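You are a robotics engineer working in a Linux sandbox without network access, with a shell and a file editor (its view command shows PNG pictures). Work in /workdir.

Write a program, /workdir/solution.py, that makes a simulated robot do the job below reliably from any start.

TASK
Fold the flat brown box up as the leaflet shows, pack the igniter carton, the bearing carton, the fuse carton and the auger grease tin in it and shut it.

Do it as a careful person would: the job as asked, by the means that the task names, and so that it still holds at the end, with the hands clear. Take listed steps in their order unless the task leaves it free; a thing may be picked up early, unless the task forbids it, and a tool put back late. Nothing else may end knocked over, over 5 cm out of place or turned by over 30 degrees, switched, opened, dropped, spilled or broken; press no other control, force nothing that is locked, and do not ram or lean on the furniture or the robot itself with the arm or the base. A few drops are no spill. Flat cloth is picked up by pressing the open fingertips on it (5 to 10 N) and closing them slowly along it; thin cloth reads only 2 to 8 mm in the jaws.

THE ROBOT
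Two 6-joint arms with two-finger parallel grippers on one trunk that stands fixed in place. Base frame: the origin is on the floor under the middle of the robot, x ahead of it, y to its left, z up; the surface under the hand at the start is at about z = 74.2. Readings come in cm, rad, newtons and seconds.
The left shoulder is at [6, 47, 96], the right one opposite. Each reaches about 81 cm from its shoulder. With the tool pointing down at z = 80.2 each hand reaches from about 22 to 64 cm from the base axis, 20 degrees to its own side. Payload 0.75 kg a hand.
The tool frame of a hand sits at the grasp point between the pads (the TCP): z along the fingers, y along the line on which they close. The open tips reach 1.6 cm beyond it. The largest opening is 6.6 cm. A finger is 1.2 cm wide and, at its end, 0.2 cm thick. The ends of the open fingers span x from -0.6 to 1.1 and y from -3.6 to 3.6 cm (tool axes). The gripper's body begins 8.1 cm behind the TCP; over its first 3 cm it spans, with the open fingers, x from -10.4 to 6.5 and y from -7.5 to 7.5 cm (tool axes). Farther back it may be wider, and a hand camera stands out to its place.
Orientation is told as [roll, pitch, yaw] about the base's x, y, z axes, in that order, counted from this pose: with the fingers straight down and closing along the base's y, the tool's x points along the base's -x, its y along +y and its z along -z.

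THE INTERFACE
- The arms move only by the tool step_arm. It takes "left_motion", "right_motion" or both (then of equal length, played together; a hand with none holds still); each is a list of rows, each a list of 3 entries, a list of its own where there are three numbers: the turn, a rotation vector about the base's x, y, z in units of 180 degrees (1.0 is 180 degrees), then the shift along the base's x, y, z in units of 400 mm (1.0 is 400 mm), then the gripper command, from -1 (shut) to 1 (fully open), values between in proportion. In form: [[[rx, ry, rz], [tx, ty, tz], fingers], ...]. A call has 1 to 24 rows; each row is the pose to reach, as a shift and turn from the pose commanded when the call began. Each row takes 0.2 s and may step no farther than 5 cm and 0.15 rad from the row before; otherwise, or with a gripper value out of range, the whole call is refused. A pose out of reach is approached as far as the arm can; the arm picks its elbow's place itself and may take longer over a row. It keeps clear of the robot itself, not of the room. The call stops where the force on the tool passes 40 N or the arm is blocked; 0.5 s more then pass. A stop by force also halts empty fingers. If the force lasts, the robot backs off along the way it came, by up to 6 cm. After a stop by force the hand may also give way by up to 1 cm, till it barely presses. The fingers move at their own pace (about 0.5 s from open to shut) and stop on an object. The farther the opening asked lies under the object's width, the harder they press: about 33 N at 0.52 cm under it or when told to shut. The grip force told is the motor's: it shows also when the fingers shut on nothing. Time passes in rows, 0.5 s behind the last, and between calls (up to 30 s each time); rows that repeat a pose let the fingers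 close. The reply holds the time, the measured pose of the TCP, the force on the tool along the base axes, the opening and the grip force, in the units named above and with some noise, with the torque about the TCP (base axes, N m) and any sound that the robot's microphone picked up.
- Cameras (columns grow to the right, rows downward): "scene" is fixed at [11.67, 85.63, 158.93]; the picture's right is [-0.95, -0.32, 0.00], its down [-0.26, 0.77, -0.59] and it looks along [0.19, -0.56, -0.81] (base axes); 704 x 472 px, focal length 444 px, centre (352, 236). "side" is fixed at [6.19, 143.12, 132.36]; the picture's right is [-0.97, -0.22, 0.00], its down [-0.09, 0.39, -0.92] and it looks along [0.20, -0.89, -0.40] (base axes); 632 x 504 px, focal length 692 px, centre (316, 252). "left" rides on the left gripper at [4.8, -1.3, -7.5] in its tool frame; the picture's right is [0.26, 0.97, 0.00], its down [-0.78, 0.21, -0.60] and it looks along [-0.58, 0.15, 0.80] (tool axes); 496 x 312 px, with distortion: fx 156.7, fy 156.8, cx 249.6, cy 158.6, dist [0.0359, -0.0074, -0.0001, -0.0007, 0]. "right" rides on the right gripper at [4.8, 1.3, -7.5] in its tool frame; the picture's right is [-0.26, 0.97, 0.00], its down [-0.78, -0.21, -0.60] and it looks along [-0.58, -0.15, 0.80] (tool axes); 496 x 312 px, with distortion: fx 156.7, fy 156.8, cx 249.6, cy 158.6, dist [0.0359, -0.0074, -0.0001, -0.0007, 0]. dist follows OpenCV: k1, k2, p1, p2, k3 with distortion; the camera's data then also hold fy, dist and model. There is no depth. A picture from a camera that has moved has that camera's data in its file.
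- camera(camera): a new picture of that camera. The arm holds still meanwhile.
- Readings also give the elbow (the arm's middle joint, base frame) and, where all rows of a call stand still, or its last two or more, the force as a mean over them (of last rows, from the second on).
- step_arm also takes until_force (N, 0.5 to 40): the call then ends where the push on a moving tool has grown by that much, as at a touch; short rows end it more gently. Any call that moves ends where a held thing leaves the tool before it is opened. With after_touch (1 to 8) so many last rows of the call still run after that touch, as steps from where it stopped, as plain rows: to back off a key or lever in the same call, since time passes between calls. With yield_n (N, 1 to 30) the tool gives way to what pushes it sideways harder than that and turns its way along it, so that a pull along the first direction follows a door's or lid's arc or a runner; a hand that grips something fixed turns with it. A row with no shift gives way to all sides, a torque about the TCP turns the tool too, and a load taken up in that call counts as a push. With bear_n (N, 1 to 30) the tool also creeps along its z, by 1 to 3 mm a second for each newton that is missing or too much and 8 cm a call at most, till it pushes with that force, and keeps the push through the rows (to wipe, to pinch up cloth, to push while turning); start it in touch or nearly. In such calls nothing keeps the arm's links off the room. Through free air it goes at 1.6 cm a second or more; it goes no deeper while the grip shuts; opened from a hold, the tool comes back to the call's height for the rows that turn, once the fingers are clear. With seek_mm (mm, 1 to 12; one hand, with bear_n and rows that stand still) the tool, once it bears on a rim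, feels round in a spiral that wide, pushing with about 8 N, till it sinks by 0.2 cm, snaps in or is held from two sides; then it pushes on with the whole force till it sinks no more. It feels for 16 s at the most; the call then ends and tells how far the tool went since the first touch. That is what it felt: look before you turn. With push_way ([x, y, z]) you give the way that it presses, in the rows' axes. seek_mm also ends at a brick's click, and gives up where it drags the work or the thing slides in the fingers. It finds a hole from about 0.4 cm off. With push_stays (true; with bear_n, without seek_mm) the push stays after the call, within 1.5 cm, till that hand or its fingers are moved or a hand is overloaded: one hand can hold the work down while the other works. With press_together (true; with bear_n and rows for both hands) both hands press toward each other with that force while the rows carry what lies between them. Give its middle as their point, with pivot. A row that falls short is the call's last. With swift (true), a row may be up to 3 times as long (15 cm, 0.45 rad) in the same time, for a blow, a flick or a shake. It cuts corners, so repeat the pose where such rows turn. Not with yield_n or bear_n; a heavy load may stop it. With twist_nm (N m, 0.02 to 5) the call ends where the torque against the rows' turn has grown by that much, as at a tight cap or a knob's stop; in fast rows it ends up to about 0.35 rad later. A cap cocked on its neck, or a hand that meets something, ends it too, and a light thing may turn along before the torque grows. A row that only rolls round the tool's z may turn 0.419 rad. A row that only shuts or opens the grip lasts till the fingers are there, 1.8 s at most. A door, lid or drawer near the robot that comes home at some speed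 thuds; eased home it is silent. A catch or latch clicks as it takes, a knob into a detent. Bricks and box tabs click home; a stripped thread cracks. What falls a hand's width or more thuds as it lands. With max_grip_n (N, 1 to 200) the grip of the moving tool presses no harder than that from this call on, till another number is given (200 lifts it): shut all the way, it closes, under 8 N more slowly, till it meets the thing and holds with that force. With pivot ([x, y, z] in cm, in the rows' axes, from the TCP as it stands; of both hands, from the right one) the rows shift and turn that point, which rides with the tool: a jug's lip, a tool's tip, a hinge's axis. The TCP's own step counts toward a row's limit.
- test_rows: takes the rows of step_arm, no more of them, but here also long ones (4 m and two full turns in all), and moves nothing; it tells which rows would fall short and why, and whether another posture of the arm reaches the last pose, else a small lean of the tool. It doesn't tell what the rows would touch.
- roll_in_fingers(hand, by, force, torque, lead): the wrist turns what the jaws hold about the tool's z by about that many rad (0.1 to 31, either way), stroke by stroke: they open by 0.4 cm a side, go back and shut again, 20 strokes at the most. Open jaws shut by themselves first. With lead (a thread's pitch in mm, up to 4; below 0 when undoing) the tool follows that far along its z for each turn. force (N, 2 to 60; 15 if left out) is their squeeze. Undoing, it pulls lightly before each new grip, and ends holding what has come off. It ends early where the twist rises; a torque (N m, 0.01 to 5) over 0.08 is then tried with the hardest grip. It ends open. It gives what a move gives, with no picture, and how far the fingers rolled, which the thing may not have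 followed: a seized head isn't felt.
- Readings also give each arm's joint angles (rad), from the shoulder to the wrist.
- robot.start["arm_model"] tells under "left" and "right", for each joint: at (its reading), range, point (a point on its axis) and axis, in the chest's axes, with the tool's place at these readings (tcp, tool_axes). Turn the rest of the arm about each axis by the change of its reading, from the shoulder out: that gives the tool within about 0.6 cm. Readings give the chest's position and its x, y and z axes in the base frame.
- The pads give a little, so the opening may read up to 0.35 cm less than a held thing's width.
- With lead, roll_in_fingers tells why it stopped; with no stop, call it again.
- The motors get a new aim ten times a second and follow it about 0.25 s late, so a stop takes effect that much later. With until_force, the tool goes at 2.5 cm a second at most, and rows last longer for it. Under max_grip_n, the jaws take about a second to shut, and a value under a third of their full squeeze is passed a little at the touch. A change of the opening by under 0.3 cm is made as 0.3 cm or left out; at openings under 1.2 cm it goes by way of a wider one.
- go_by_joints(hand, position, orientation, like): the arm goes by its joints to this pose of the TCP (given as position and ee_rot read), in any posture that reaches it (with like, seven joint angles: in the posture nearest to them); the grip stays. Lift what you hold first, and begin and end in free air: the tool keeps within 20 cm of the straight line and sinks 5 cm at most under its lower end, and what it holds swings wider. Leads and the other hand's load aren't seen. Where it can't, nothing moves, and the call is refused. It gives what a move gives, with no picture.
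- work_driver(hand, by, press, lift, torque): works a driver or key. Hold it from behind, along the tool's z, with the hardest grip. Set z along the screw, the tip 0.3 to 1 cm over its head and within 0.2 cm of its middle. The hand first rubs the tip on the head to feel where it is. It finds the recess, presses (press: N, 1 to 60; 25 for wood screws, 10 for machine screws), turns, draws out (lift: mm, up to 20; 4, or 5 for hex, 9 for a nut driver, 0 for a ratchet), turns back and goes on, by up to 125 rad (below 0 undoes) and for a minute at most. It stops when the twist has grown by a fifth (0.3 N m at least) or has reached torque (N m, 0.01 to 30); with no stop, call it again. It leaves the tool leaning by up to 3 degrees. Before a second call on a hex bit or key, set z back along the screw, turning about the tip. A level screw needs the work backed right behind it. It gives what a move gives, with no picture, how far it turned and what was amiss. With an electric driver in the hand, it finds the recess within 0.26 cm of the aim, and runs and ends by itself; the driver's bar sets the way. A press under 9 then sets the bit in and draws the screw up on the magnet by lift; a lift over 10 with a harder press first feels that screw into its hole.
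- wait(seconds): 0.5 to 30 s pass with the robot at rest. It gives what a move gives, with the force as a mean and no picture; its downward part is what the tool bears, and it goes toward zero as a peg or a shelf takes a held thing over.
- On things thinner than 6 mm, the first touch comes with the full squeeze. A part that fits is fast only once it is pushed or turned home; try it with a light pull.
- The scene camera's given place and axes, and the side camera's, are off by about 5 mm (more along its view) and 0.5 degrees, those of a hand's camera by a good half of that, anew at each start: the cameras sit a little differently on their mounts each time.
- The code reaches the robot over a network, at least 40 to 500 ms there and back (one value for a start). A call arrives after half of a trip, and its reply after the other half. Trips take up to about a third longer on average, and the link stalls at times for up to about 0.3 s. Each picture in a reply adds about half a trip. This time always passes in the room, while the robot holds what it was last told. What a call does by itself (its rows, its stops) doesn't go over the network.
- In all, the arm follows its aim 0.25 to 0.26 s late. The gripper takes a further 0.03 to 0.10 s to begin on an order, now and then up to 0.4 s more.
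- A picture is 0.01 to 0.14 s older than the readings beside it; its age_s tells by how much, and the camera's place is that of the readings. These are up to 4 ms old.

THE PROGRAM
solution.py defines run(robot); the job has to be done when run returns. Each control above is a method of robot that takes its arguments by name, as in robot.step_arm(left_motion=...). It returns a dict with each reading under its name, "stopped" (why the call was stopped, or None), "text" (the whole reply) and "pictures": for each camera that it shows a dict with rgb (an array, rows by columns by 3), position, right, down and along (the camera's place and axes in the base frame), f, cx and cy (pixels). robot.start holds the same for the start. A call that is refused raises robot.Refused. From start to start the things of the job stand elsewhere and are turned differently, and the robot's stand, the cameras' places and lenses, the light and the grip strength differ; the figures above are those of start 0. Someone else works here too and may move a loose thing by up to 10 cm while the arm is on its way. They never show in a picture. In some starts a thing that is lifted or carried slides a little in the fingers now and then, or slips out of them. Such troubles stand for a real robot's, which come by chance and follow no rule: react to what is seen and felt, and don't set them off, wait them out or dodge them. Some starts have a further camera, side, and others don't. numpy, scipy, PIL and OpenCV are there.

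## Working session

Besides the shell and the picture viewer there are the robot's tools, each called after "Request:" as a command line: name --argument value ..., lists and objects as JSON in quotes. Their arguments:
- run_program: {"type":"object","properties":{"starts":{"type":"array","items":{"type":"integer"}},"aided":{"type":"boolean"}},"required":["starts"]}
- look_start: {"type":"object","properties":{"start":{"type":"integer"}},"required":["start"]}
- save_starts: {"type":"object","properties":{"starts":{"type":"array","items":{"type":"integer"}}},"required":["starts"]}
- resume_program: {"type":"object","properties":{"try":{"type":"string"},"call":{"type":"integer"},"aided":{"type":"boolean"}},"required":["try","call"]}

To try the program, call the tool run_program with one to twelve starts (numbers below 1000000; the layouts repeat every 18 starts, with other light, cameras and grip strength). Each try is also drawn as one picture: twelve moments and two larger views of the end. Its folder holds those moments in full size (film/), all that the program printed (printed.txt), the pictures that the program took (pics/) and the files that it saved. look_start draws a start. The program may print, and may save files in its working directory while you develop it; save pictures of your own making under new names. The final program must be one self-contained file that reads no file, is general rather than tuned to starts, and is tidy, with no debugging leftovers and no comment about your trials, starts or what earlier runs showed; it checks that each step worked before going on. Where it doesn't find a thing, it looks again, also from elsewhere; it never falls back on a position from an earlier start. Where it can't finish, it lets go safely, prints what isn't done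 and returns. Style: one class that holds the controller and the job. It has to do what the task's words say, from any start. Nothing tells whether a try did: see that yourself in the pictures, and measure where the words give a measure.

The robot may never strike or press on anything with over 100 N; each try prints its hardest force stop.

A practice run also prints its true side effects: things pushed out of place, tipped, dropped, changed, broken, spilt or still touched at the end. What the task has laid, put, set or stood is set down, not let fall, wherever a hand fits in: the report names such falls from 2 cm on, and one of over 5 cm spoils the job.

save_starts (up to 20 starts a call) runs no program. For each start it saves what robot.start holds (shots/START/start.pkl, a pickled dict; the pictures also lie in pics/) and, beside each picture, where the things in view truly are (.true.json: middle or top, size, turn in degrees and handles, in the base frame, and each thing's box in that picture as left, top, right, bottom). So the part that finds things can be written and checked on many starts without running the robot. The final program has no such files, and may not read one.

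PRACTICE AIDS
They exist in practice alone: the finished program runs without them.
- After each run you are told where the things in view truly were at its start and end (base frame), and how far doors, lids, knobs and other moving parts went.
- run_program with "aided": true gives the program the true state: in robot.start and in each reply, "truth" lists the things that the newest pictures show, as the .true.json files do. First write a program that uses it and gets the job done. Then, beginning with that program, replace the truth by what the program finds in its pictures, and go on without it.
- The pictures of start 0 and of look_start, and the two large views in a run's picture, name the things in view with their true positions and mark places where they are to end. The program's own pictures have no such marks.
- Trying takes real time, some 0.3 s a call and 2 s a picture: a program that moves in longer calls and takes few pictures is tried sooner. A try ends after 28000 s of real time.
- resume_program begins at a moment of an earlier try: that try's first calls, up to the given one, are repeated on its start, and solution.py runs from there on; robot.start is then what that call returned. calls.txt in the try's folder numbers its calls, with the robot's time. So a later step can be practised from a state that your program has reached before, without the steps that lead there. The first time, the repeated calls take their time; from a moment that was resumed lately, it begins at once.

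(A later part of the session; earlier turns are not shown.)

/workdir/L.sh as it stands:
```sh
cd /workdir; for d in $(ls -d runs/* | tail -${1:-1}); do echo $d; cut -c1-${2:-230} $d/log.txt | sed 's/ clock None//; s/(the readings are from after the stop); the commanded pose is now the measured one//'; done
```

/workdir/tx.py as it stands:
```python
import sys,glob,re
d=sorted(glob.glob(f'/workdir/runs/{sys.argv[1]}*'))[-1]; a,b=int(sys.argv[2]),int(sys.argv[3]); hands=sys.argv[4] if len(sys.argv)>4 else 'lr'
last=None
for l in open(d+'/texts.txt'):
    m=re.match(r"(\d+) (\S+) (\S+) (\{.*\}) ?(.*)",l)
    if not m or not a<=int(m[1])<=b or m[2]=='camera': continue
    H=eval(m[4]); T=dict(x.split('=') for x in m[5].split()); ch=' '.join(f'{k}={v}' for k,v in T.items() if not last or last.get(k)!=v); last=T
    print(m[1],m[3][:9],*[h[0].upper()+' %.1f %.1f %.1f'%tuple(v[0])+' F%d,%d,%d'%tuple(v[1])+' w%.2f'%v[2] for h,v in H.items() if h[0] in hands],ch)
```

```bash
cd /workdir && cat job.py | head -420
```

```text
from dev import *
class Job(DevMix,Core):
    def tip(s,h):
        p,R=s.true_pose(s.arms[h]); return p+R@s.arms[h].touch
    def drag(s,x,y,yaw,v=(8,-8),tol=.6):
        def hands(push,z=.3): return dict(left=s.spot((0,v[0],z),tool(-90,-25),grip=0,push=(0,0,-push)),right=s.spot((0,v[1],z),tool(90,25),grip=0,push=(0,0,-push)))
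        for k in range(3):
            d=vec(x,y,74.2)-s.origin; da=yaw-np.degrees(rotvec(s.axes)[2])
            if np.linalg.norm(d)<tol and abs(da)<tol*4: break
            s.approach(**hands(0),gaps=(3,.7),height=9 if k==0 else 3); s.move(**hands(6))
            s.origin=s.origin+1.15*d+unit(d)*.4; s.axes=rot(Z,1.4*da)@s.axes
            s.move(**hands(6),step=3); s.move(**hands(0,4)); s.sync(); s.show('left','drag')
    def start_side(s,m):
        n='right side' if m>0 else 'left side'; inward=vec(-m,0,0); lean=25 if m>0 else 28
        def pa(t,w,z=.3,grip=None,P=0): return s.spot((m*9,5.5,z),tool(90,0,m*t),inward,w,grip,(0,0,-P))
        def pb(t,w,z=.3,grip=None,P=0): return s.spot((m*9,-6,z),tool(90,lean,m*t),inward,w,grip,(0,0,-P))
        for tr in range(3):
            s.approach(left=pa(-2.5,OPEN,grip=OPEN),right=pb(-1.5,OPEN,1.5,grip=OPEN))
            s.move(left=pa(-2.5,OPEN,P=20)); s.move(left=pa(-2.5,6.05,grip=0,P=20),max_grip_n=9,dwell=5); w=s.arms['left'].width
            s.move(left=pa(5,w,P=20),swing=0.05); s.show('left','lift')
            if s.ang(n)>4:
                s.move(right=pb(-1.5,OPEN,P=20)); s.move(right=pb(-1.5,5.9,grip=0,P=20),max_grip_n=14,dwell=5); w=s.arms['right'].width
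                s.move(left=pa(5,OPEN,grip=OPEN,P=20),dwell=2); s.show('right','A open'); w=s.arms['right'].width
                if s.ang(n)>4: break
            s.move(left=pa(0,OPEN,3),right=pb(0,OPEN,3)); s.sync()
        else: raise RuntimeError('no lift')
        s.move(left=[pa(0,OPEN,.5),pa(0,OPEN,8),s.spot((0,14,10),tool(90))])
        s.move(right=pb(42,w,P=20),swing=0.06); s.show('right','45')
        s.move(right=pb(42,OPEN,grip=OPEN,P=8),dwell=2); s.move(right=[pb(0,OPEN,.5),pb(0,OPEN,8)]); s.sync(); s.show('right','rel')
    def sweep_side(s,m,top=170):
        n='right side' if m>0 else 'left side'; out=vec(m,0,0)
        def hold(P): return s.spot((0,5,.3),tool(-90,-35,0),grip=0,push=(0,0,-P))
        def at(x,z,F=(0,0,0)): return s.spot((m*x,-4.5,z),tool(90,28,m*np.interp(x,[10,15],[0,4])),out,OPEN,OPEN,F)
        def push(a,F=0):
            c,si=cs(a); r=np.interp(a,[80,120],[4.93,4.0]); drop=np.interp(a,[80,120],[1.6,0])
            return at(10.15+r*c+.15*si,max(0,.15+r*si-.15*c-drop),(-m*F*(si if a>90 else 1),0,F*min(c,0)))
        a=s.ang(n); c,si=cs(a)
        first=at(10.15+4.93*c+1.2,max(0,4.93*si-1.8))
        s.approach(left=hold(0),right=first,max_grip_n=200); s.move(left=hold(20),right=first); s.sync()
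        s.move(right=[first,push(a,6)],step=.5); s.show('right','edge')
        a0=a
        for a in list(range(45,top,25))+[top]:
            s.move(right=[push(x,6) for x in np.linspace(a0,a,5)],step=.7); s.show('right',a); a0=a
        s.call('wait',seconds=3)
        s.move(right=[push(top),push(top-30),push(120),at(13,7)]); s.show('right','rel')
        s.move(left=s.here('left',(0,0,3))); s.sync()
    def holder(s,hand,P,v=None,flip=False):
        e=1 if hand=='left' else -1
        return s.spot((0,4*e if v is None else v,.3),tool(90*e if flip else -90*e,-32*e),grip=0,push=(0,0,-P))
    def ears(s,e,top=162):
        hand,other=('right','left') if e<0 else ('left','right')
        if e<0: s.approach(**{other:s.holder(other,0)},gaps=(3,.7),max_grip_n=200); s.move(**{other:s.holder(other,15)}); s.sync()
        for m in (1,-1):
            side=('right' if m>0 else 'left'); n=side+(' front' if e<0 else ' back')+' ear'
            def at(a,finger,w,gap=0,z=.8,F=0,r=4.3):
                c,si=cs(a); d,nrm=vec(-m*si,e*c,0),vec(m*c,e*si,0)
                p=vec(m*10.2,e*8.8,z)+r*d+(.55*abs(si)+.15+gap)*nrm+e*.55*Y
                w=w if w is not None else 10.3-m*p[0]+np.interp(a,[100,140],[1.4,0])
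                return s.spot(p,tool(-90*e,-24*e),finger*m*X,w,w,-F*nrm)
            a=s.ang(n)
            s.approach(**{hand:at(a,1,4,1.)},gaps=(5.5,1.5,0),height=7)
            s.move(**{hand:[at(x,1,4,F=4) for x in np.linspace(a,80,8)]+[at(80,1,w,F=4) for w in (2.6,1.3,0)]+[at(80,-1,w,F=4) for w in (1.4,2.8,4.2,5.6)]},step=1.5); s.show(hand,80); a=80
            for a1 in (125,top):
                s.move(**{hand:[at(x,-1,None,F=3*(x<130)) for x in np.linspace(a,a1,5)]},step=1.5); s.show(hand,a1); a=a1
            s.move(**{hand:[at(x,-1,None) for x in (150,135,120,100)]+[at(80,-1,5.6,1),at(80,-1,5.6,1,7)]},step=1.5); s.sync(); s.show(hand,'rel')
    def front_lift(s,top=75):
        def wall(grip,tilt=0,P=0,width=0):
            w=s.spot((10.35,-1,2.8+36.4*np.tan(np.radians(tilt))),tool(90,-25-tilt),grip=grip,push=(0,0,-P)); return w
        def at(a,F=0,gap=0):
            c,si=cs(a); L=np.interp(a,[12,60],[35,20]); drop=2.0
            return s.spot((5.5,-9.15-10.4*c+drop*cs(L+3)[1]-gap,.15+10.4*si-drop*cs(L+3)[0]),tool(0,L),-Y,5,5,F*vec(0,si,c))
        s.move(left=s.here('left',(0,0,3)))
        s.approach(left=wall(3.5),right=at(10,gap=3.5),gaps=(4,0)); s.move(left=wall(0),max_grip_n=25,dwell=4); s.show('left','grip')
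        s.move(left=wall(0,3.5)); s.show('left','tilt'); s.log(s.seen['inner wall']['centre'])
        s.move(right=at(10),step=1); s.show('right','under')
        s.move(left=wall(0,0,12)); s.show('left','down'); a=10
        for a1 in (30,50,top):
            s.move(right=[at(x,4) for x in np.linspace(a,a1,4)[1:]],step=2); s.show('right',a1); a=a1
        s.move(right=[at(x) for x in (60,45,30)]+[at(25,gap=4)],step=2); s.show('right','rel')
        s.move(left=[wall(3),wall(3)],dwell=2); s.move(left=s.here('left',(0,0,5))); s.sync()
        s.approach(left=s.holder('left',0,3,True),gaps=(3,.7),max_grip_n=200,height=7); s.move(left=s.holder('left',20,3,True)); s.sync(); s.show('left','hold')
    def front_roll(s):
        def low(a,gap=0):
            c,si=cs(a); return s.spot((0,-9.15-10*c-.3-gap,.15+10*si-1.8),tool(0,28),Y,1.5,1.5,(0,4*(gap==0),0))
        def at(t,grip=None):
            c,si=cs(t); c2,s2=cs(min(t*.7,90)); L=np.interp(t,[90,115,135,160],[28,24,13,0]); r=np.interp(t,[90,125],[3.6,4.1])
            v,z=-9.15+.68*s2+r*si-.15*c,5.05+.68*c2+r*c+.15*si
            w=np.interp(t,[0,40,70],[1.5,.8,.1])+(v+9.3)/cs(L)[0]
            F=np.interp(t,[0,30,110,140,170,180],[3,5,7,10,10,4])
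            return s.spot((0,v,z),tool(0,L),Y,w,w if grip is None else grip,F*vec(0,c,-si) if t<90 else -F*Z)
        a=s.ang('front wall')+(s.ang('wall top')+s.ang('inner wall'))/2
        assert a>20
        s.move(right=[s.here('right',(0,-2,0)),low(a,3)],free=['right'])
        s.move(right=[low(x) for x in np.linspace(a,85,6)]+[at(0)],step=1.5); s.show('right',0); t=0
        for t1 in (90,130,150,160,170,180):
            s.move(right=[at(x) for x in np.arange(t+10,t1+1,10)],step=1); s.show('right',t1); t=t1
        s.move(right=at(180,0),dwell=3); s.show('right','squeeze'); s.call('camera',camera='right'); s.call('camera',camera='left')
        s.move(right=s.here('right',grip=3),dwell=2); s.show('right','open')
        s.move(right=s.here('right',(0,0,7))); s.show('right','up'); s.call('camera',camera='right')
    def front(s,grip,P=0,tilt=0,z=1):
        c,si=cs(tilt)
        return s.spot((0,-9.3+.5*c-z*si,.5*si+z*c),tool(0,1+tilt),grip=grip,push=(0,0,-P))
    def carry(s,x,y,yaw):
        s.approach(right=s.front(3,z=2.5),gaps=(4,0),height=7,max_grip_n=200); s.move(right=s.front(0,z=2.5),dwell=3)
        s.origin=vec(x,y,74.2); s.axes=rot(Z,yaw); s.move(right=s.front(0,z=2.5),step=2); s.move(right=s.front(3,z=2.5),dwell=2); s.move(right=s.front(3,z=7)); s.sync(); s.show('right','carried')
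    def floor(s,P): return s.spot((0,-2,.3),tool(0,20),grip=0,push=(0,0,-P))
    def hold_floor(s):
        s.approach(right=s.floor(0),gaps=(3,.7),height=7,max_grip_n=200); s.move(right=s.floor(20)); s.sync(); s.show('right','hold')
    def lid_frame(s,b=None,l=None):
        b=s.ang('back wall') if b is None else b; l=s.ang('lid') if l is None else l
        return vec(0,9.15,.15)+4.94*vec(0,*cs(b)),vec(0,*cs(b+l)),vec(0,*cs(b+l+90))
    def raise_lid(s):
        def at(b,l,gap=0,drop=2.5):
            o,d,n=s.lid_frame(b,l); e=o+21.3*d; L=np.interp(b+l,[10,60,120],[35,25,15])
            return s.spot(e+vec(0,gap-drop*cs(L+3)[1],-drop*cs(L+3)[0]),tool(0,-L),Y,OPEN,OPEN)
        s.move(right=s.here('right',(0,0,7)))
        s.approach(right=s.front(3),left=at(4,4,5),gaps=(5.5,2,0),height=7); s.move(right=s.front(0),dwell=3)
        for t in (10,16):
            s.move(right=s.front(0,6,t)); s.show('right',t); s.call('camera',camera='scene'); s.log([t['name'][15:] for t in s.reply['truth']])
        s.move(left=at(4,4),step=1); s.show('left','under')
        s.move(right=s.front(0,6)); s.move(right=s.front(3),dwell=2); s.show('right','down'); s.move(right=s.front(3,z=7)); s.sync(); s.hold_floor()
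        a=4
        for a1 in (20,35,50,65):
            s.move(left=[at(x,x*.8) for x in np.linspace(a,a1,4)[1:]],step=2); s.call('camera',camera='scene'); s.show('left',a1); a=a1
    def lid_release(s):
        def at(b,l,gap=0,drop=2.5):
            o,d,n=s.lid_frame(b,l); e=o+21.3*d; L=np.interp(b+l,[10,60,120],[35,25,15])
            return s.spot(e+vec(0,gap-drop*cs(L+3)[1],-drop*cs(L+3)[0]),tool(0,-L),Y,OPEN,OPEN)
        s.move(left=[at(b,l) for b,l in((85,15),(70,12),(55,10),(42,8))]+[at(42,8,2),at(42,8,2,-4)],step=2); s.call('wait',seconds=3); s.call('camera',camera='scene'); s.show('left','rel')
    def grasp(s,point,z,y,grip=None):
        z=unit(z); y=unit(y-z*(y@z)); R=s.axes@np.column_stack([np.cross(y,z),y,z]); touch=vec(0,0,1.6)
        return SimpleNamespace(p=s.origin+s.axes@point-R@touch,R=R,touch=touch,grip=grip,push=np.zeros(3),q=None)
    def wing(s,m,top=118,beta=22):
        s.look(); o,d,n=s.lid_frame()
        def at(a,grip=None,back=0):
            c,si=cs(a); w=m*X*c+n*si; z=-cs(beta)[0]*d-cs(beta)[1]*w
            return s.grasp(o+m*9.67*X+13*d+1.9*w-back*z,z,-(n*c-m*X*si),grip)
        s.travel(left=at(0,OPEN,6),height=22); s.move(left=at(0,OPEN,0),free=['left']); s.move(left=at(0,.45),dwell=3); s.show('left','pinch'); a=0
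        for a1 in (top,):
            s.move(left=[at(x) for x in np.linspace(a,a1,9)[1:]]); s.show('left',a1); a=a1
        s.move(left=[at(x) for x in np.linspace(a,65,6)[1:]]); s.move(left=at(65,3),dwell=2); s.move(left=at(65,3,10)); s.call('camera',camera='scene'); s.show('left','rel')
    def flap(s,top=120):
        s.look()
        b0,l0=s.ang('back wall'),s.ang('lid')
        def at(a,grip=None,back=0):
            f=np.interp(a,[50,top],[1,.6]); o,d,n=s.lid_frame(b0*f,l0*f)
            c,si=cs(a); w=d*c+n*si
            return s.grasp(o+17.31*d+(1.7+back)*w,-w,-(n*c-d*si),grip)
        s.travel(left=at(0,OPEN,6),height=24); s.move(left=at(0,OPEN,0),free=['left']); s.move(left=at(0,0),dwell=3); s.show('left','pinch'); a=0
        for a1 in (45,90,top):
            s.move(left=[at(x) for x in np.linspace(a,a1,4)[1:]]); s.show('left',a1); a=a1
        s.move(left=[at(x) for x in np.linspace(a,65,6)[1:]]); s.move(left=at(65,3),dwell=2); s.move(left=at(65,3,6)); s.call('camera',camera='scene'); s.show('left','rel')
    def rim(s,P,dv=0,z=5.25,u=0,L=32): return s.spot((u,-8.55+dv,z),tool(0,L),grip=0,push=(0,0,-P))
    def pose(s,point,R,y=0,grip=None,push=(0,0,0)):
        R=s.axes@R; touch=vec(0,y,1.6)
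        return SimpleNamespace(p=s.origin+s.axes@vec(*point)-R@touch,R=R,touch=touch,grip=grip,push=s.axes@vec(*push),q=None)
    def crush(s,m,last=1.0):
        o,d,n=s.lid_frame(); out=m*X
        def at(a,slack=0,back=0,grip=None):
            c,si=cs(a); B=(9.67+3.2*c+np.interp(a,[60,120,160],[.5,.5,0]))*out+(3.2*si+np.interp(a,[60,120],[-.2,.3]))*n
            A=6.7*out-np.interp(a,[60,150],[.6,.15])*n; y=unit(B-A); A=A-slack*y*.8; B=B+slack*y*.2
            return s.grasp(o+(13.3+back)*d+(A+B)/2,-d,-y,min(OPEN,np.linalg.norm(B-A)) if grip is None else grip)
        s.move(left=at(62,1.2,11),free=['left']); s.move(left=at(62,1.2),free=['left']); s.show('left','in'); a=62
        for a1 in (90,120,160):
            s.move(left=[at(x) for x in np.linspace(a,a1,5)[1:]],step=1); s.show('left',a1); a=a1
        s.move(left=at(165,grip=last),dwell=3); s.show('left','end')
        s.move(left=[at(x) for x in (150,135,120,105,90)]+[at(80,1.5)]); s.move(left=at(80,1.5,11)); s.call('camera',camera='scene'); s.show('left','rel')
    def pusher(s,b,l,back=0,P=0):
        o,d,n=s.lid_frame(b,l); R=tool(-90,-np.interp(b+l,[45,120,170],[55,50,35]))
        return s.pose(o+np.interp(b+l,[100,150],[15,11])*d-(.6+back)*n,R,0,0,P*n)
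    def close1(s):
        s.look(); b,l=s.ang('back wall'),s.ang('lid')
        s.move(right=s.here('right',(0,0,7))); first=s.pusher(b,l,1); first.p=first.p+8*s.axes@Y
        s.approach(right=s.rim(0,L=35),left=first,gaps=(2,.5),height=16); s.move(right=s.rim(15,L=35)); s.show('right','rim')
        s.move(left=[s.pusher(*x) for x in ((b,l),(35,10),(50,12),(70,12),(88,14),(90,25),(90,32))],step=2); s.call('camera',camera='scene'); s.show('left',32)
    def close2(s):
        for l in (42,55):
            s.move(left=s.pusher(90,l,P=2),step=1); s.allcams(); s.show('left',l)
        s.move(right=[s.rim(0,L=35),s.rim(0,-6,9,L=35),s.rim(0,-12,9,L=35)])
        for l in (65,72,80,86,90):
            s.move(left=s.pusher(90,l,P=3),step=1); s.allcams(); s.show('left',l)
        s.move(left=s.pusher(90,90,-.6,P=12),step=1,dwell=4); s.allcams(); s.show('left','press')
    def close3(s):
        s.move(left=s.pusher(90,90,2),step=.5); s.allcams(); s.show('left','up')
        s.move(left=s.here('left',(0,5,12))); s.call('wait',seconds=5); s.allcams(); s.show('left','clear')
    def look(s):
        need={'back wall','lid','box'}
        for cam in ('scene','side','left','right'):
            r=s.call('camera',camera=cam); need-={t['name'].replace('flat brown box ','').replace('flat brown box','box') for t in r['truth']}
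            if not need: break
        if need: s.log('stale',need)
        s.origin=vec(*s.seen['box']['centre'][:2],74.2); s.axes=rot(Z,s.seen['box']['yaw'])
    def squeeze(s,m):
        s.look(); o,d,n=s.lid_frame(); out=m*X
        def at(r,h,gap,roll=0,back=0):
            c,si=cs(roll*abs(m)); y=n*c+out*si
            p=(13.3+back)*d+(9.67+r)*out+1.15*(c*out-si*n) if m else (17.31+r+back)*d
            return s.grasp(o+p+h*n-gap/2*y,-d,-y,gap)
        s.move(left=at(3,2.55,4.6,0,9),free=['left']); s.move(left=at(3,2.55,4.6),free=['left']); s.show('left','in')
        path=[(-.9,2.8,4.6,0),(-1.1,2.9,4.4,28),(-2.3,2.1,2.5,12),(-3,1,1.15,0),(-3.1,.15,0,0)]
        for p in path:
            s.move(left=at(*p),step=.5,dwell=1 if p[2] else 4); s.call('camera',camera='scene'); s.show('left',p)
        s.call('camera',camera='left')
        s.move(left=[at(*p) for p in path[-2::-1]]+[at(1.5,2.8,4.6)],step=1); s.move(left=at(1.5,2.8,4.6,0,9)); s.call('camera',camera='scene'); s.show('left','rel')
    def allcams(s):
        for cam in ('scene','side','left','right'): s.call('camera',camera=cam)
    def squeeze_flap(s):
        s.look(); o,d,n=s.lid_frame(); end=o+17.31*d; o=vec(0,14.09,.15)
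        k=(end-o)@d; t=k-np.sqrt(k*k-(end-o)@(end-o)+17.31**2); end=end-t*d; d0,n0=d,n; d=unit(end-o); n=np.cross(X,d); s.log('seat',t,end)
        def at(r,h,gap,pitch=0):
            c,si=cs(pitch); y=n*c+d*si
            return s.grasp(end+r*d+h*n-gap/2*y,-d*c+n*si,-y,gap)
        s.move(left=at(t+4.5,7,5,-55),free=['left']); s.move(left=at(t+4,2.1+(t+3)*d0@n,5,-55),free=['left']); s.show('left','in')
        path=[(1.5,2.2,5,-55),(-.2,2.7,5,-55),(-.9,2.8,4.8,-20),(-1.1,2.8,4.,20),(-2.2,2.1,2.5,12),(-2.9,1,1.15,0),(-3,.15,0,0)]
        for p in path:
            s.move(left=at(*p),step=.5,dwell=1 if p[2] else 4); s.allcams(); s.show('left',p)
        s.move(left=[at(*p) for p in path[-2:2:-1]]+[at(0,3,5)],step=1); s.move(left=at(8,2.8,5)); s.allcams(); s.show('left','rel')
    def pusher(s,b,l,back=0,P=0):
        o,d,n=s.lid_frame(b,l); R=tool(-90,-np.interp(b+l,[45,120,170],[55,50,50]))
        return s.pose(o+np.interp(b+l,[90,140],[14,8])*d-(.6+back)*n,R,0,0,P*n)
    def corner(s,l,a,slack=0,back=0,ra=2.6,rb=2.7,P=0):
        o,d,n=s.lid_frame(90,l); end=o+17.31*d; c,si=cs(a)
        A=end-ra*d-.15*n; B=end+rb*(c*d+si*n)+.15*(si*d-c*n); y=unit(A-B); B=B-slack*y; z=np.cross(y,X)
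        w=s.grasp((A+B)/2-back*z,z,y,np.linalg.norm(A-B)); w.push=s.axes@(P*n); return w
    def shut1(s):
        s.look(); b,l=s.ang('back wall'),s.ang('lid')
        s.move(right=s.here('right',(0,0,7))); first=s.pusher(b,l,1); first.p=first.p+8*s.axes@Y
        s.approach(right=s.rim(0,L=42),left=first,gaps=(2,.5),height=16); s.move(right=s.rim(15,L=42)); s.show('right','rim')
        s.move(left=[s.pusher(*x) for x in ((b,l),(35,10),(50,12),(70,12),(88,14),(90,25),(90,32),(90,42),(90,52))],step=2); s.allcams(); s.show('left',52)
        s.move(right=[s.rim(0,L=42),s.rim(0,-6,8,L=42),s.rim(0,-9,12,L=42)],free=['right'])
        s.move(left=[s.pusher(90,l,P=2) for l in (60,66)],step=1); s.allcams(); s.look(); s.show('left',66)
    def shut2(s):
        s.move(right=[s.corner(66,55,1.5,7),s.corner(66,55,1.5,3)],free=['right']); s.move(right=s.corner(70,55,1.3),step=1); s.allcams(); s.show('right','over')
        def stop(gap,z): return s.pose((0,9.3+.6+gap,z),tool(-90,-30),0,OPEN)
        s.move(left=[s.pusher(90,66,2),stop(2.5,8),stop(1.5,3)],free=['left']); s.move(left=stop(-.1,3),step=.5); s.allcams(); s.show('left','stop')
        s.move(right=[s.corner(70,55)]+[s.corner(70,a) for a in (70,85,97,107)],step=.6); s.allcams(); s.show('right','bent')
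        s.move(right=s.corner(79,107),step=.5); s.allcams(); s.show('right','in')
    def shut3(s):
        s.move(right=[s.corner(79.5,85),s.corner(80,55,1),s.corner(86,55,1.3)],step=.6); s.allcams(); s.show('right','down')
        s.move(right=s.corner(93,55,1.3,P=8),step=.5,dwell=4); s.allcams(); s.show('right','home')
        s.move(right=s.here('right',(0,-2,8)),left=s.here('left',(0,4,8)),step=1); s.allcams(); s.show('right','clear')
        for i in range(2): s.call('wait',seconds=30); s.allcams(); s.show('right','later')
```

```bash
cd /workdir && ./L.sh 4 200
```

```text
runs/067_start0
resume None 0.012
== prepare saved 12 real 20
== clear_the_table saved 68 real 95
#82 drag 32.8 8.3 -4.7 e[-0.3 -0.6 -0.7] q=1.00
#96 drag 32.3 7.2 -1.5 e[-0.3 -0.6 -0.4] q=1.00
#113 calibrate 32.3 7.3 -1.4 e[-0.3 -0.5 -0.4] q=1.00
   >> 137 stopped in row 2 (right hand): the force on the tool passed its limit at 40 N 
TROUBLE 137 stopped in row 2 (right hand): the force on the tool passed its limit at 40 N (the reading ['<lambda>:1024', 'break_side:974', 'move:267', 'play:62'] x=32.1 y=7.6 fS=33.1
#144 recover 31.4 7.3 -1.7 e[-0.4 -0.5 -0.6] q=0.99 fS=13
#163 sweep_side 31.3 7.5 -1.6 e[-0.3 -0.5 -0.6] q=0.93 fS=62(10?) fFE=-8(0) fBE=-8(0)
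#182 sweep_side 31.2 7.7 -1.6 e[-0.3 -0.4 -0.6] q=0.94
#201 sweep_side 31.1 7.9 -1.6 e[-0.3 -0.4 -0.5] q=0.93
FAILED Trouble('folding the far side did not succeed') ['far_side:1366', 'fold_side:1025', 'attempt:1351']
x=31.4 y=8.3 yaw=-1.07 fS=10.1
runs/067_start14
resume None 0.012
== prepare saved 12 real 19
== clear_the_table saved 45 real 66
#59 drag 31.8 8.0 -0.7 e[ 0.5 -0.3  0.1] q=0.94
#76 calibrate 31.8 8.2 -0.6 e[ 0.5 -0.1  0.2] q=1.00
#112 break_side 31.3 8.2 -0.2 e[ 0.4 -0.   0.1] q=0.90 fS=23
#132 sweep_side 31.2 8.3 -0.4 e[ 0.5 -0.   0.3] q=0.89 fS=80 fFE=-6 fBE=-3
== far_side saved 132 real 200
#146 carry 39.7 5.0 4.9 e[ 0.5 -0.1  0.1] q=0.89
#160 carry 39.8 5.0 4.6 e[ 0.5 -0.1  0.3] q=0.88
#195 break_side 39.9 5.1 4.3 e[ 0.4 -0.   0.3] q=0.88 nS=25
#214 sweep_side 40.1 5.5 4.8 e[ 0.4 -0.1  0. ] q=0.89 fFE=-3 nS=82
== near_side saved 214 real 356
#228 carry 35.4 6.9 -0.8 e[ 0.5 -0.1  0.3] q=0.99
#249 bend_ear 35.5 6.7 -0.7 e[ 0.5 -0.1  0.1] q=0.98 fFE=86~8
#263 bend_ear 35.6 6.8 -0.6 e[ 0.6 -0.   0.2] q=0.98 nFE=83~30
== front_ears saved 264 clock 411.7 real 465
#283 lift_front 35.4 7.6 -0.9 e[ 0.4 -0.1  0.1] q=0.98 FW=31
   >> 306 stopped in row 5 (right hand): the held thing left the tool; the commanded pose is now the measured one
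   >> 308 stopped in row 2 (right hand): the held thing left the tool; the commanded pose is now the measured one
#329 roll_front 35.5 7.9 0.7 e[ 0.4 -0.  -0.1] q=1.00 FW=51 WT=37~3(34) IW=68~4(72)
   >> 366 stopped in row 5 (right hand): the arm was blocked; the commanded pose is now the measured one
TROUBLE 366 stopped in row 5 (right hand): the arm was blocked; the commanded pose is now the measured ['roll_front:1137', 'click_tabs:1153', 'move:267', 'play:62'] x=34.9 y=7.8 FW=64.9 WT=24.1 IW=45.
#373 recover 35.3 8.1 0.4 e[0.4 0.  0.2] q=0.99 WT=37~4(27) IW=48~4(58)
   >> 387 stopped in row 5 (right hand): the held thing left the tool; the commanded pose is now the measured one
   >> 396 stopped in row 4 (right hand): the held thing left the tool; the commanded pose is now the measured one
#418 roll_front 35.3 8.2 1.3 e[0.5 0.  0.2] q=1.00 WT=35~4 IW=70~4(73)
FAILED Trouble('rolling the front wall over did not succeed') ['fold_front:1157', 'attempt:1351']
x=34.8 y=8.2 yaw=1.07 FW=50.7 WT=34.2 IW=72.6 fS=78.7 fFE=84.5 fBE=-4.2 nS=81.1 nFE=84.5
runs/067_start3
resume None 0.012
== prepare saved 12 real 18
== clear_the_table saved 57 real 77
#71 drag 30.0 8.2 -4.4 e[ 0.3  0.1 -0.1] q=0.98
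#85 drag 30.7 7.4 -1.0 e[0.4 0.2 0.1] q=0.98
#102 calibrate 30.6 7.4 -0.9 e[0.3 0.2 0.2] q=1.00
   >> 132 right hand out of reach, approached as far as the arm can: row 1 (row 1: the arm would meet the other arm; short by 1.3 cm and 0.017 rad)
TROUBLE 132 a hand fell short of its aim ['<lambda>:1024', 'break_side:978', 'let_go:960', 'move:267', 'play:62'] x=30 y=7.2 yaw=-1.36 fS=25.5
   >> 133 left hand out of reach, approached as far as the arm can: row 1 (row 1: the arm would meet the other arm; short by 1.5 cm and 0.035 rad)
FAILED Trouble('a hand fell short of its aim') ['far_side:1366', 'fold_side:1024', 'attempt:1349', 'recover:77', 'recover:1354', 'back_off:882', 'move:267', 'play:62', 'play:309']
x=30 y=7.2 yaw=-1.36 fS=25.5
runs/067_start5
resume None 0.012
== prepare saved 12 real 20
== clear_the_table saved 57 real 89
#71 drag 33.3 8.1 14.5 e[ 0.   0.  -0.3] q=0.94
#85 drag 33.5 7.1 5.6 e[-0.  -0.  -0.2] q=0.91
#99 drag 32.9 7.1 2.7 e[-0.1 -0.  -0.2] q=0.86
#116 calibrate 32.9 7.1 2.7 e[-0.1  0.  -0.2] q=0.78
#121 approach BAD 32.9 7.1 2.6 e[-0.1  0.  -0.3] q=0.69
   >> 148 stopped in row 2 (right hand): the force on the tool passed its limit at 45 N 
TROUBLE 148 stopped in row 2 (right hand): the force on the tool passed its limit at 45 N (the reading ['<lambda>:1024', 'break_side:977', 'move:267', 'play:62'] x=32.9 y=7.1 yaw=2.93
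#155 recover 32.7 7.2 2.0 e[-0.1 -0.  -0.1] q=0.87
   >> 182 stopped in row 6 (right hand): the force on the tool passed its limit at 45 N 
TROUBLE 182 stopped in row 6 (right hand): the force on the tool passed its limit at 45 N (the reading ['<lambda>:1024', 'break_side:977', 'move:267', 'play:62'] x=32.2 y=7 yaw=1.86 fS=38.8
#189 recover 31.9 6.9 1.2 e[-0.1  0.   0.1] q=0.91 fS=14
#208 sweep_side 31.8 7.1 1.3 e[-0.1 -0.  -0.1] q=0.77 fS=61(10?) fFE=-8(0) fBE=-7(0)
#212 approach BAD 32.2 7.0 2.2 e[ 0.3 -0.1  0.8] q=0.60
#216 approach BAD 31.9 7.0 1.5 e[ 0.  -0.1  0.1] q=0.70 fS=55~3(10)
#220 approach 31.8 7.1 1.5 e[-0.1  0.   0.1] q=0.78 fS=48(10)
#235 sweep_side 31.7 7.3 1.3 e[-0.1  0.  -0. ] q=0.77 fS=61(10?)
#239 approach BAD 32.1 7.3 2.2 e[ 0.3 -0.   0.9] q=0.64
#258 sweep_side 31.6 7.6 1.3 e[-0. -0. -0.] q=0.77
FAILED Trouble('folding the far side did not succeed') ['far_side:1366', 'fold_side:1025', 'attempt:1351']
x=31.6 y=7.6 yaw=1.36 fS=10.1
```

```bash
cd /workdir && for s in 14 0 3 5; do echo == $s; case $s in 14) a=82;b=110;; 0) a=120;b=138;; 3) a=108;b=133;; 5) a=128;b=148;; esac; python3 tx.py 067_start$s $a $b; done; python3 tx.py 067_start14 166 192
```

```text
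== 14
82 play L 9.0 5.5 1.7 F2,-2,1 w6.56 R 9.0 -6.2 1.6 F-6,-6,2 w6.59 x=31.3 y=8.3
83 play L 9.0 5.5 1.0 F2,-1,2 w6.56 R 9.0 -6.1 0.8 F-5,-6,1 w6.59 
84 play L 9.0 5.6 0.5 F-10,8,13 w6.48 R 9.2 -6.0 0.4 F-3,-5,16 w6.56 
85 play L 9.0 5.5 0.5 F5,-4,23 w6.56 R 9.1 -6.1 0.4 F-4,-1,19 w6.56 
86 play L 9.1 5.6 0.5 F5,-5,22 w6.05 R 9.2 -6.1 0.3 F3,4,21 w5.94 
87 play L 9.0 5.6 0.5 F3,-4,23 w6.02 R 9.1 -6.1 0.4 F4,5,22 w5.83 fS=9
88 play L 9.2 5.8 0.5 F5,-3,-2 w5.13 R 9.2 -6.1 0.4 F2,2,24 w5.86 x=31.2 y=8.1 fS=8.2
89 play L 9.1 5.5 0.6 F-4,4,1 w6.59 R 9.0 -6.1 0.4 F4,3,23 w5.83 x=31.1 fS=7.9
90 play L 9.1 5.5 0.4 F-3,3,6 w6.59 R 9.0 -6.1 0.4 F5,4,21 w5.83 
91 play L 9.2 5.5 0.5 F0,0,22 w6.59 R 9.0 -6.1 0.4 F5,5,21 w5.83 
92 play L 9.3 5.5 0.5 F0,-1,26 w6.02 R 9.1 -6.2 0.4 F4,5,21 w5.83 x=31.2 fS=7.8
93 play L 9.1 5.5 0.5 F-4,1,27 w5.56 R 9.8 -6.5 0.5 F7,4,-2 w4.29 x=31.1 y=8.3 fS=8.3
94 play L 9.0 5.5 0.5 F-1,-1,25 w5.56 R 9.1 -5.9 0.4 F-5,-5,2 w6.59 
95 play L 9.0 5.5 0.5 F0,-1,24 w5.56 R 9.2 -6.0 0.4 F-6,-6,8 w6.59 
96 play L 9.0 5.5 0.5 F1,-1,25 w5.56 R 9.2 -6.0 0.5 F-1,2,20 w6.59 
97 play L 9.1 5.6 0.5 F0,-1,21 w5.56 R 9.2 -6.0 0.4 F4,3,24 w5.89 
98 play L 9.3 5.5 0.4 F5,-5,22 w4.97 R 9.3 -6.1 0.4 F6,7,22 w4.89 x=31 y=8.2 fS=20.8
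99 play L 9.6 5.4 0.5 F1,-4,24 w4.78 R 9.8 -6.2 0.4 F2,4,26 w4.51 x=30.8 fS=34.8
100 play L 9.5 5.5 0.5 F2,-5,23 w4.78 R 10.0 -6.2 0.5 F0,1,23 w4.51 
101 play L 9.8 5.4 0.6 F-3,1,5 w4.48 R 9.9 -6.2 0.5 F-1,-1,24 w4.51 
102 play L 9.9 5.4 0.7 F-4,3,0 w6.59 R 9.9 -6.2 0.5 F-1,-1,25 w4.51 
103 play L 9.9 5.5 0.6 F0,-2,18 w6.48 R 10.0 -6.3 0.5 F4,4,20 w4.51 
104 play L 9.7 5.5 0.5 F-2,0,17 w6.48 R 9.9 -6.1 0.5 F-4,-6,24 w4.48 fS=51.6
105 play L 9.7 5.5 0.5 F-2,1,19 w6.48 R 9.9 -6.2 0.5 F-3,-4,4 w4.48 x=30.9 fS=52.2
106 play L 9.7 5.5 0.5 F-2,0,16 w6.48 R 10.3 -5.8 1.0 F-1,-1,-1 w6.59 x=30.8 fS=23.4
107 play L 9.9 5.5 8.6 F-1,1,-2 w6.59 R 10.4 -6.0 8.4 F-1,-1,-3 w6.59 x=30.9
108 play L -0.2 15.0 21.8 F4,-3,2 w6.59 R -0.9 -12.0 21.6 F4,5,0 w6.59 
== 0
120 play L 9.0 5.5 0.8 F1,-1,1 w6.59 R 9.2 -6.0 0.8 F-5,-5,1 w6.59 x=32.6 y=7.8 yaw=-1.07
121 play L 9.1 5.6 0.4 F-2,2,11 w6.55 R 9.1 -6.0 0.3 F-1,-1,11 w6.59 
122 play L 9.2 5.6 0.4 F4,-3,25 w6.59 R 9.0 -6.0 0.2 F9,9,21 w6.59 
123 play L 9.2 5.6 0.4 F4,-4,24 w5.97 R 9.0 -6.0 0.2 F6,8,23 w5.93 y=7.7
124 play L 9.1 5.6 0.5 F5,-5,22 w5.81 R 9.1 -6.1 0.2 F4,4,20 w5.77 fS=9.4
125 play L 9.2 5.7 0.7 F6,-3,-1 w4.76 R 9.0 -6.1 0.2 F4,2,22 w5.77 x=32.5 y=7.6 fS=8.6
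126 play L 9.2 5.6 0.7 F-5,4,1 w6.55 R 9.0 -6.1 0.2 F2,4,22 w5.77 fS=8.3
127 play L 9.1 5.7 0.4 F-6,5,6 w6.55 R 9.0 -6.1 0.2 F5,4,21 w5.77 
128 play L 9.1 5.6 0.4 F4,-4,24 w6.55 R 9.0 -6.1 0.2 F6,6,18 w5.77 
129 play L 9.0 5.7 0.4 F2,-2,25 w5.69 R 9.0 -6.1 0.3 F2,3,22 w5.77 
130 play L 9.0 5.7 0.5 F-1,0,25 w5.69 R 9.6 -6.3 0.5 F6,3,0 w4.64 x=32.4 y=7.7 yaw=-1.07 fS=8.2
131 play L 9.0 5.7 0.5 F1,-2,24 w5.66 R 9.0 -6.0 0.3 F-4,-4,3 w6.59 y=7.8
132 play L 9.0 5.7 0.5 F1,-2,21 w5.66 R 9.0 -5.9 0.3 F-6,-6,9 w6.59 
133 play L 9.0 5.6 0.5 F2,-2,22 w5.66 R 9.0 -5.9 0.2 F5,6,23 w6.55 fS=8.3
134 play L 9.0 5.6 0.5 F1,-1,24 w5.66 R 9.0 -5.9 0.3 F6,6,23 w5.62 y=7.7
135 play L 9.0 5.6 0.4 F3,-4,24 w5.34 R 9.1 -6.2 0.1 F8,7,19 w5.07 x=32.2 fS=20.8
136 play L 9.4 5.8 0.3 F6,-5,19 w4.72 R 9.6 -6.2 0.2 F1,2,21 w4.64 fS=34.7
137 play L 9.4 5.8 0.3 F0,1,6 w4.60 R 9.7 -6.2 0.2 F-2,-2,3 w4.68 x=32.1 y=7.6 fS=33.1
138 play L 9.7 5.7 0.6 F2,-1,2 w6.08 R 10.1 -6.2 0.7 F2,-1,4 w6.12 x=31.9 y=7.7 yaw=-1.07 fS=13.4
== 3
108 play L 8.9 5.4 1.9 F1,0,1 w6.59 R 9.0 -6.1 1.7 F-4,-4,2 w6.59 x=30.3 y=7.2 yaw=-1.07
109 play L 9.0 5.5 0.9 F-3,3,1 w6.59 R 9.2 -6.0 0.9 F-2,-3,1 w6.59 
110 play L 9.2 5.6 0.4 F-7,6,10 w6.60 R 9.2 -6.1 0.1 F-2,-4,8 w6.58 
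111 play L 9.1 5.5 0.4 F1,-1,24 w6.60 R 9.2 -6.0 0.2 F3,6,23 w6.58 
112 play L 9.1 5.5 0.4 F5,-5,25 w6.02 R 9.1 -6.1 0.1 F5,6,22 w5.89 x=30.4
113 play L 9.1 5.5 0.4 F4,-4,26 w5.98 R 9.1 -6.2 0.2 F6,6,17 w5.76 x=30.3 fS=8.8
114 play L 9.1 5.5 0.5 F6,-7,2 w5.96 R 9.1 -6.1 0.2 F2,2,24 w5.76 
115 play L 9.1 5.5 0.4 F-4,4,1 w6.60 R 9.1 -6.2 0.1 F4,4,23 w5.76 fS=8.7
116 play L 9.1 5.4 0.4 F-5,4,8 w6.58 R 9.1 -6.2 0.1 F5,6,20 w5.76 
117 play L 9.2 5.4 0.4 F3,-1,24 w6.58 R 9.1 -6.2 0.1 F6,7,19 w5.75 
118 play L 9.1 5.4 0.4 F0,-1,24 w5.88 R 9.1 -6.2 0.1 F4,4,21 w5.76 fS=8.6
119 play L 9.0 5.4 0.4 F0,-2,23 w5.87 R 9.3 -6.3 0.4 F3,3,-1 w4.22 x=30.2 y=7.3 yaw=-1.86 fS=8.5
120 play L 9.1 5.4 0.4 F0,0,25 w5.87 R 9.3 -6.2 0.2 F-3,-3,2 w6.60 fS=8.2
121 play L 9.1 5.4 0.4 F1,-2,23 w5.87 R 9.1 -6.1 0.2 F-6,-7,7 w6.60 
122 play L 9.1 5.4 0.4 F0,-1,25 w5.87 R 9.1 -6.1 0.1 F0,2,19 w6.59 fS=8.3
123 play L 9.1 5.4 0.4 F1,-2,23 w5.86 R 9.1 -6.1 0.2 F1,4,22 w5.82 
124 play L 9.1 5.4 0.4 F5,-5,24 w5.51 R 9.1 -6.2 0.2 F4,6,19 w5.17 x=30.1 fS=22.1
125 play L 9.2 5.3 0.5 F3,-4,25 w5.36 R 9.6 -6.2 0.2 F5,8,18 w4.61 y=7.2 fS=39.2
126 play L 9.2 5.4 0.4 F4,-5,26 w5.36 R 9.9 -6.3 0.2 F1,0,20 w4.44 
127 play L 9.8 5.5 0.6 F4,-1,5 w4.18 R 9.9 -6.2 0.3 F0,0,22 w4.44 yaw=-1.36 fS=39
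128 play L 9.5 5.3 0.5 F-2,3,1 w6.58 R 9.9 -6.3 0.3 F0,0,24 w4.44 x=30 fS=38.9
129 play L 9.5 5.3 0.5 F3,-5,13 w6.47 R 9.9 -6.3 0.3 F1,2,20 w4.44 
130 play L 9.4 5.3 0.4 F5,-5,14 w6.44 R 9.9 -6.2 0.3 F-3,-4,25 w4.43 yaw=-1.07 fS=55.5
131 play L 9.4 5.3 0.4 F2,-4,17 w6.46 R 9.9 -6.2 0.4 F-2,-2,4 w4.42 fS=55.7
132 play L 9.4 5.3 0.4 F3,-3,17 w6.46 R 9.7 -6.0 0.4 F-1,-1,-1 w6.59 yaw=-1.36 fS=25.5
133 play L 9.4 5.3 0.4 F2,-3,18 w6.44 R 9.7 -5.8 0.5 F1,2,0 w6.59 
== 5
128 play L 9.2 5.6 0.3 F-6,6,10 w6.54 R 9.1 -6.1 0.4 F-8,-9,10 w6.51 x=33 y=7.1 yaw=2.93
129 play L 9.2 5.6 0.3 F1,-2,27 w6.60 R 9.2 -6.1 0.4 F7,8,23 w6.54 
130 play L 9.2 5.6 0.3 F-4,2,20 w5.94 R 9.2 -6.1 0.3 F3,4,25 w6.06 x=33.1
131 play L 9.2 5.6 0.3 F7,-5,20 w5.91 R 9.0 -6.3 0.4 F6,6,24 w5.61 x=33 fS=8.8
132 play L 9.2 5.6 0.4 F8,-4,-1 w5.61 R 9.0 -6.2 0.5 F2,3,26 w5.61 y=7 fS=8.3
133 play L 9.2 5.5 0.6 F-3,4,1 w6.57 R 9.0 -6.2 0.5 F4,3,26 w5.61 x=32.8 y=6.9 yaw=4 fS=7.3
134 play L 9.2 5.5 0.3 F-8,5,9 w6.51 R 9.0 -6.2 0.4 F4,5,21 w5.61 fS=7
135 play L 9.2 5.5 0.3 F1,-2,25 w6.60 R 8.3 -6.2 0.4 F-7,-5,30 w4.17 
136 play L 9.1 5.5 0.3 F0,0,27 w5.64 R 8.3 -6.2 0.4 F-4,-2,28 w4.14 x=32.9
137 play L 9.0 5.5 0.3 F-2,0,29 w5.64 R 9.3 -6.1 0.5 F5,6,-2 w4.08 
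138 play L 9.0 5.5 0.3 F-1,0,28 w5.61 R 9.3 -6.0 0.5 F-5,-5,2 w6.57 x=32.8 yaw=3.72
139 play L 9.0 5.5 0.3 F-1,0,27 w5.61 R 9.3 -6.0 0.5 F-4,-4,8 w6.57 
140 play L 9.0 5.5 0.3 F-1,-1,26 w5.61 R 9.3 -6.1 0.4 F5,7,22 w6.57 x=32.9
141 play L 9.1 5.5 0.3 F-1,-1,27 w5.61 R 9.2 -6.1 0.4 F1,3,22 w5.49 
142 play L 9.2 5.4 0.4 F0,-2,25 w5.37 R 9.4 -6.4 0.4 F4,4,16 w4.92 x=32.7 y=7 yaw=2.93 fS=11.5
143 play L 8.9 5.5 0.1 F-4,0,25 w3.99 R 9.3 -6.3 0.3 F-4,-3,30 w4.02 
144 play L 8.9 5.5 0.1 F-3,-1,23 w3.96 R 9.8 -6.4 0.5 F-11,-12,28 w4.11 
145 play L 10.8 5.6 0.5 F-2,4,2 w4.08 R 9.8 -6.3 0.4 F-10,-11,29 w4.05 x=32.8 y=7.1 yaw=2.15
146 play L 10.9 5.5 0.5 F-3,3,0 w6.57 R 9.9 -6.3 0.5 F-10,-11,28 w4.08 
147 play L 10.8 5.5 0.3 F1,-3,17 w6.45 R 9.9 -6.3 0.5 F-7,-8,27 w4.05 
148 play L 10.8 5.6 0.4 F-2,3,5 w6.57 R 9.9 -6.3 0.6 F-1,-3,2 w4.11 x=32.9 yaw=2.93
166 play L -8.9 5.6 1.0 F0,-1,1 w6.59 R -9.2 -5.9 1.0 F-2,-3,2 w6.59 x=39.3 y=5.1 yaw=4.29 fS=79.1 fFE=-2 fBE=-4.4
167 play L -9.1 5.6 0.5 F1,3,18 w6.59 R -9.2 -5.9 0.4 F-6,-11,12 w6.56 fS=79
168 play L -9.0 5.6 0.5 F1,-2,27 w6.59 R -9.1 -6.0 0.4 F2,5,21 w6.56 fS=78.9
169 play L -9.1 5.6 0.5 F2,-3,24 w5.91 R -9.4 -6.0 0.4 F-1,3,20 w6.29 y=5 fS=78.5
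170 play L -9.1 5.6 0.5 F1,-2,18 w5.89 R -9.2 -6.1 0.3 F3,6,17 w5.48 nS=9.1
171 play L -9.6 5.7 0.5 F-3,3,1 w4.89 R -9.1 -6.2 0.3 F2,4,21 w5.48 yaw=4 fFE=-2.1 nS=8.8
172 play L -9.3 5.4 0.5 F1,-2,-2 w6.56 R -9.1 -6.2 0.3 F3,4,21 w5.45 x=39.4 y=4.9 nS=8.6
173 play L -9.1 5.4 0.5 F1,-3,4 w6.56 R -9.1 -6.2 0.3 F2,5,19 w5.45 x=39.3
174 play L -9.0 5.5 0.5 F1,-2,26 w6.59 R -9.1 -6.2 0.3 F4,5,17 w5.45 nS=8.4
175 play L -9.0 5.6 0.4 F2,-2,17 w5.78 R -9.1 -6.2 0.3 F2,5,19 w5.43 y=5 fS=78.4
176 play L -9.0 5.6 0.5 F2,0,22 w5.75 R -9.8 -5.9 0.4 F-7,-5,4 w4.89 x=39.4 y=5.1 yaw=4.79 fS=78.3 nS=8.3
177 play L -9.0 5.6 0.5 F2,0,20 w5.75 R -9.0 -6.0 0.4 F3,4,-3 w6.59 x=39.5 y=5.2 yaw=5.07 nS=8.2
178 play L -9.0 5.6 0.5 F0,1,22 w5.75 R -9.1 -6.1 0.3 F4,5,0 w6.59 
179 play L -9.0 5.6 0.5 F2,-2,20 w5.75 R -9.1 -6.2 0.4 F3,8,18 w6.59 
180 play L -8.9 5.6 0.5 F0,-1,23 w5.72 R -9.2 -6.3 0.4 F1,6,23 w5.70 x=39.4 yaw=4.79
181 play L -9.1 5.6 0.5 F-2,2,27 w5.64 R -9.5 -6.3 0.3 F-2,2,19 w4.70 nS=21.9
182 play L -9.4 5.5 0.4 F-6,2,23 w5.02 R -10.0 -6.3 0.5 F-3,-2,23 w4.48 nS=37.1
183 play L -9.6 5.5 0.4 F-7,4,23 w4.62 R -10.1 -6.3 0.5 F-2,-1,24 w4.51 nS=36.7
184 play L -10.1 5.5 0.6 F-5,5,12 w4.54 R -10.1 -6.3 0.5 F-1,-2,26 w4.51 nS=36.6
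185 play L -9.6 5.3 0.5 F2,-5,0 w6.59 R -10.1 -6.4 0.5 F0,-2,25 w4.48 x=39.5 y=5.1 yaw=4 fFE=-1.8 nS=36.4
186 play L -9.5 5.3 0.5 F2,-4,20 w6.45 R -10.1 -6.4 0.5 F1,0,21 w4.48 
187 play L -9.6 5.3 0.5 F2,-4,19 w6.45 R -10.0 -6.3 0.6 F0,-3,23 w4.48 nS=53.2
188 play L -9.6 5.3 0.5 F1,-4,20 w6.45 R -10.0 -6.4 0.6 F1,-3,2 w4.35 nS=54.2
189 play L -9.6 5.3 0.5 F1,-4,20 w6.45 R -10.1 -6.1 0.5 F5,4,-2 w6.59 nS=24.2
190 play L -9.8 5.5 8.3 F0,0,-1 w6.59 R -10.2 -5.9 8.3 F1,0,-2 w6.59 
191 play L 1.3 14.8 21.8 F-1,0,-2 w6.59 R -1.9 -11.8 21.8 F-1,-1,-2 w6.59 fBE=-4.3
```

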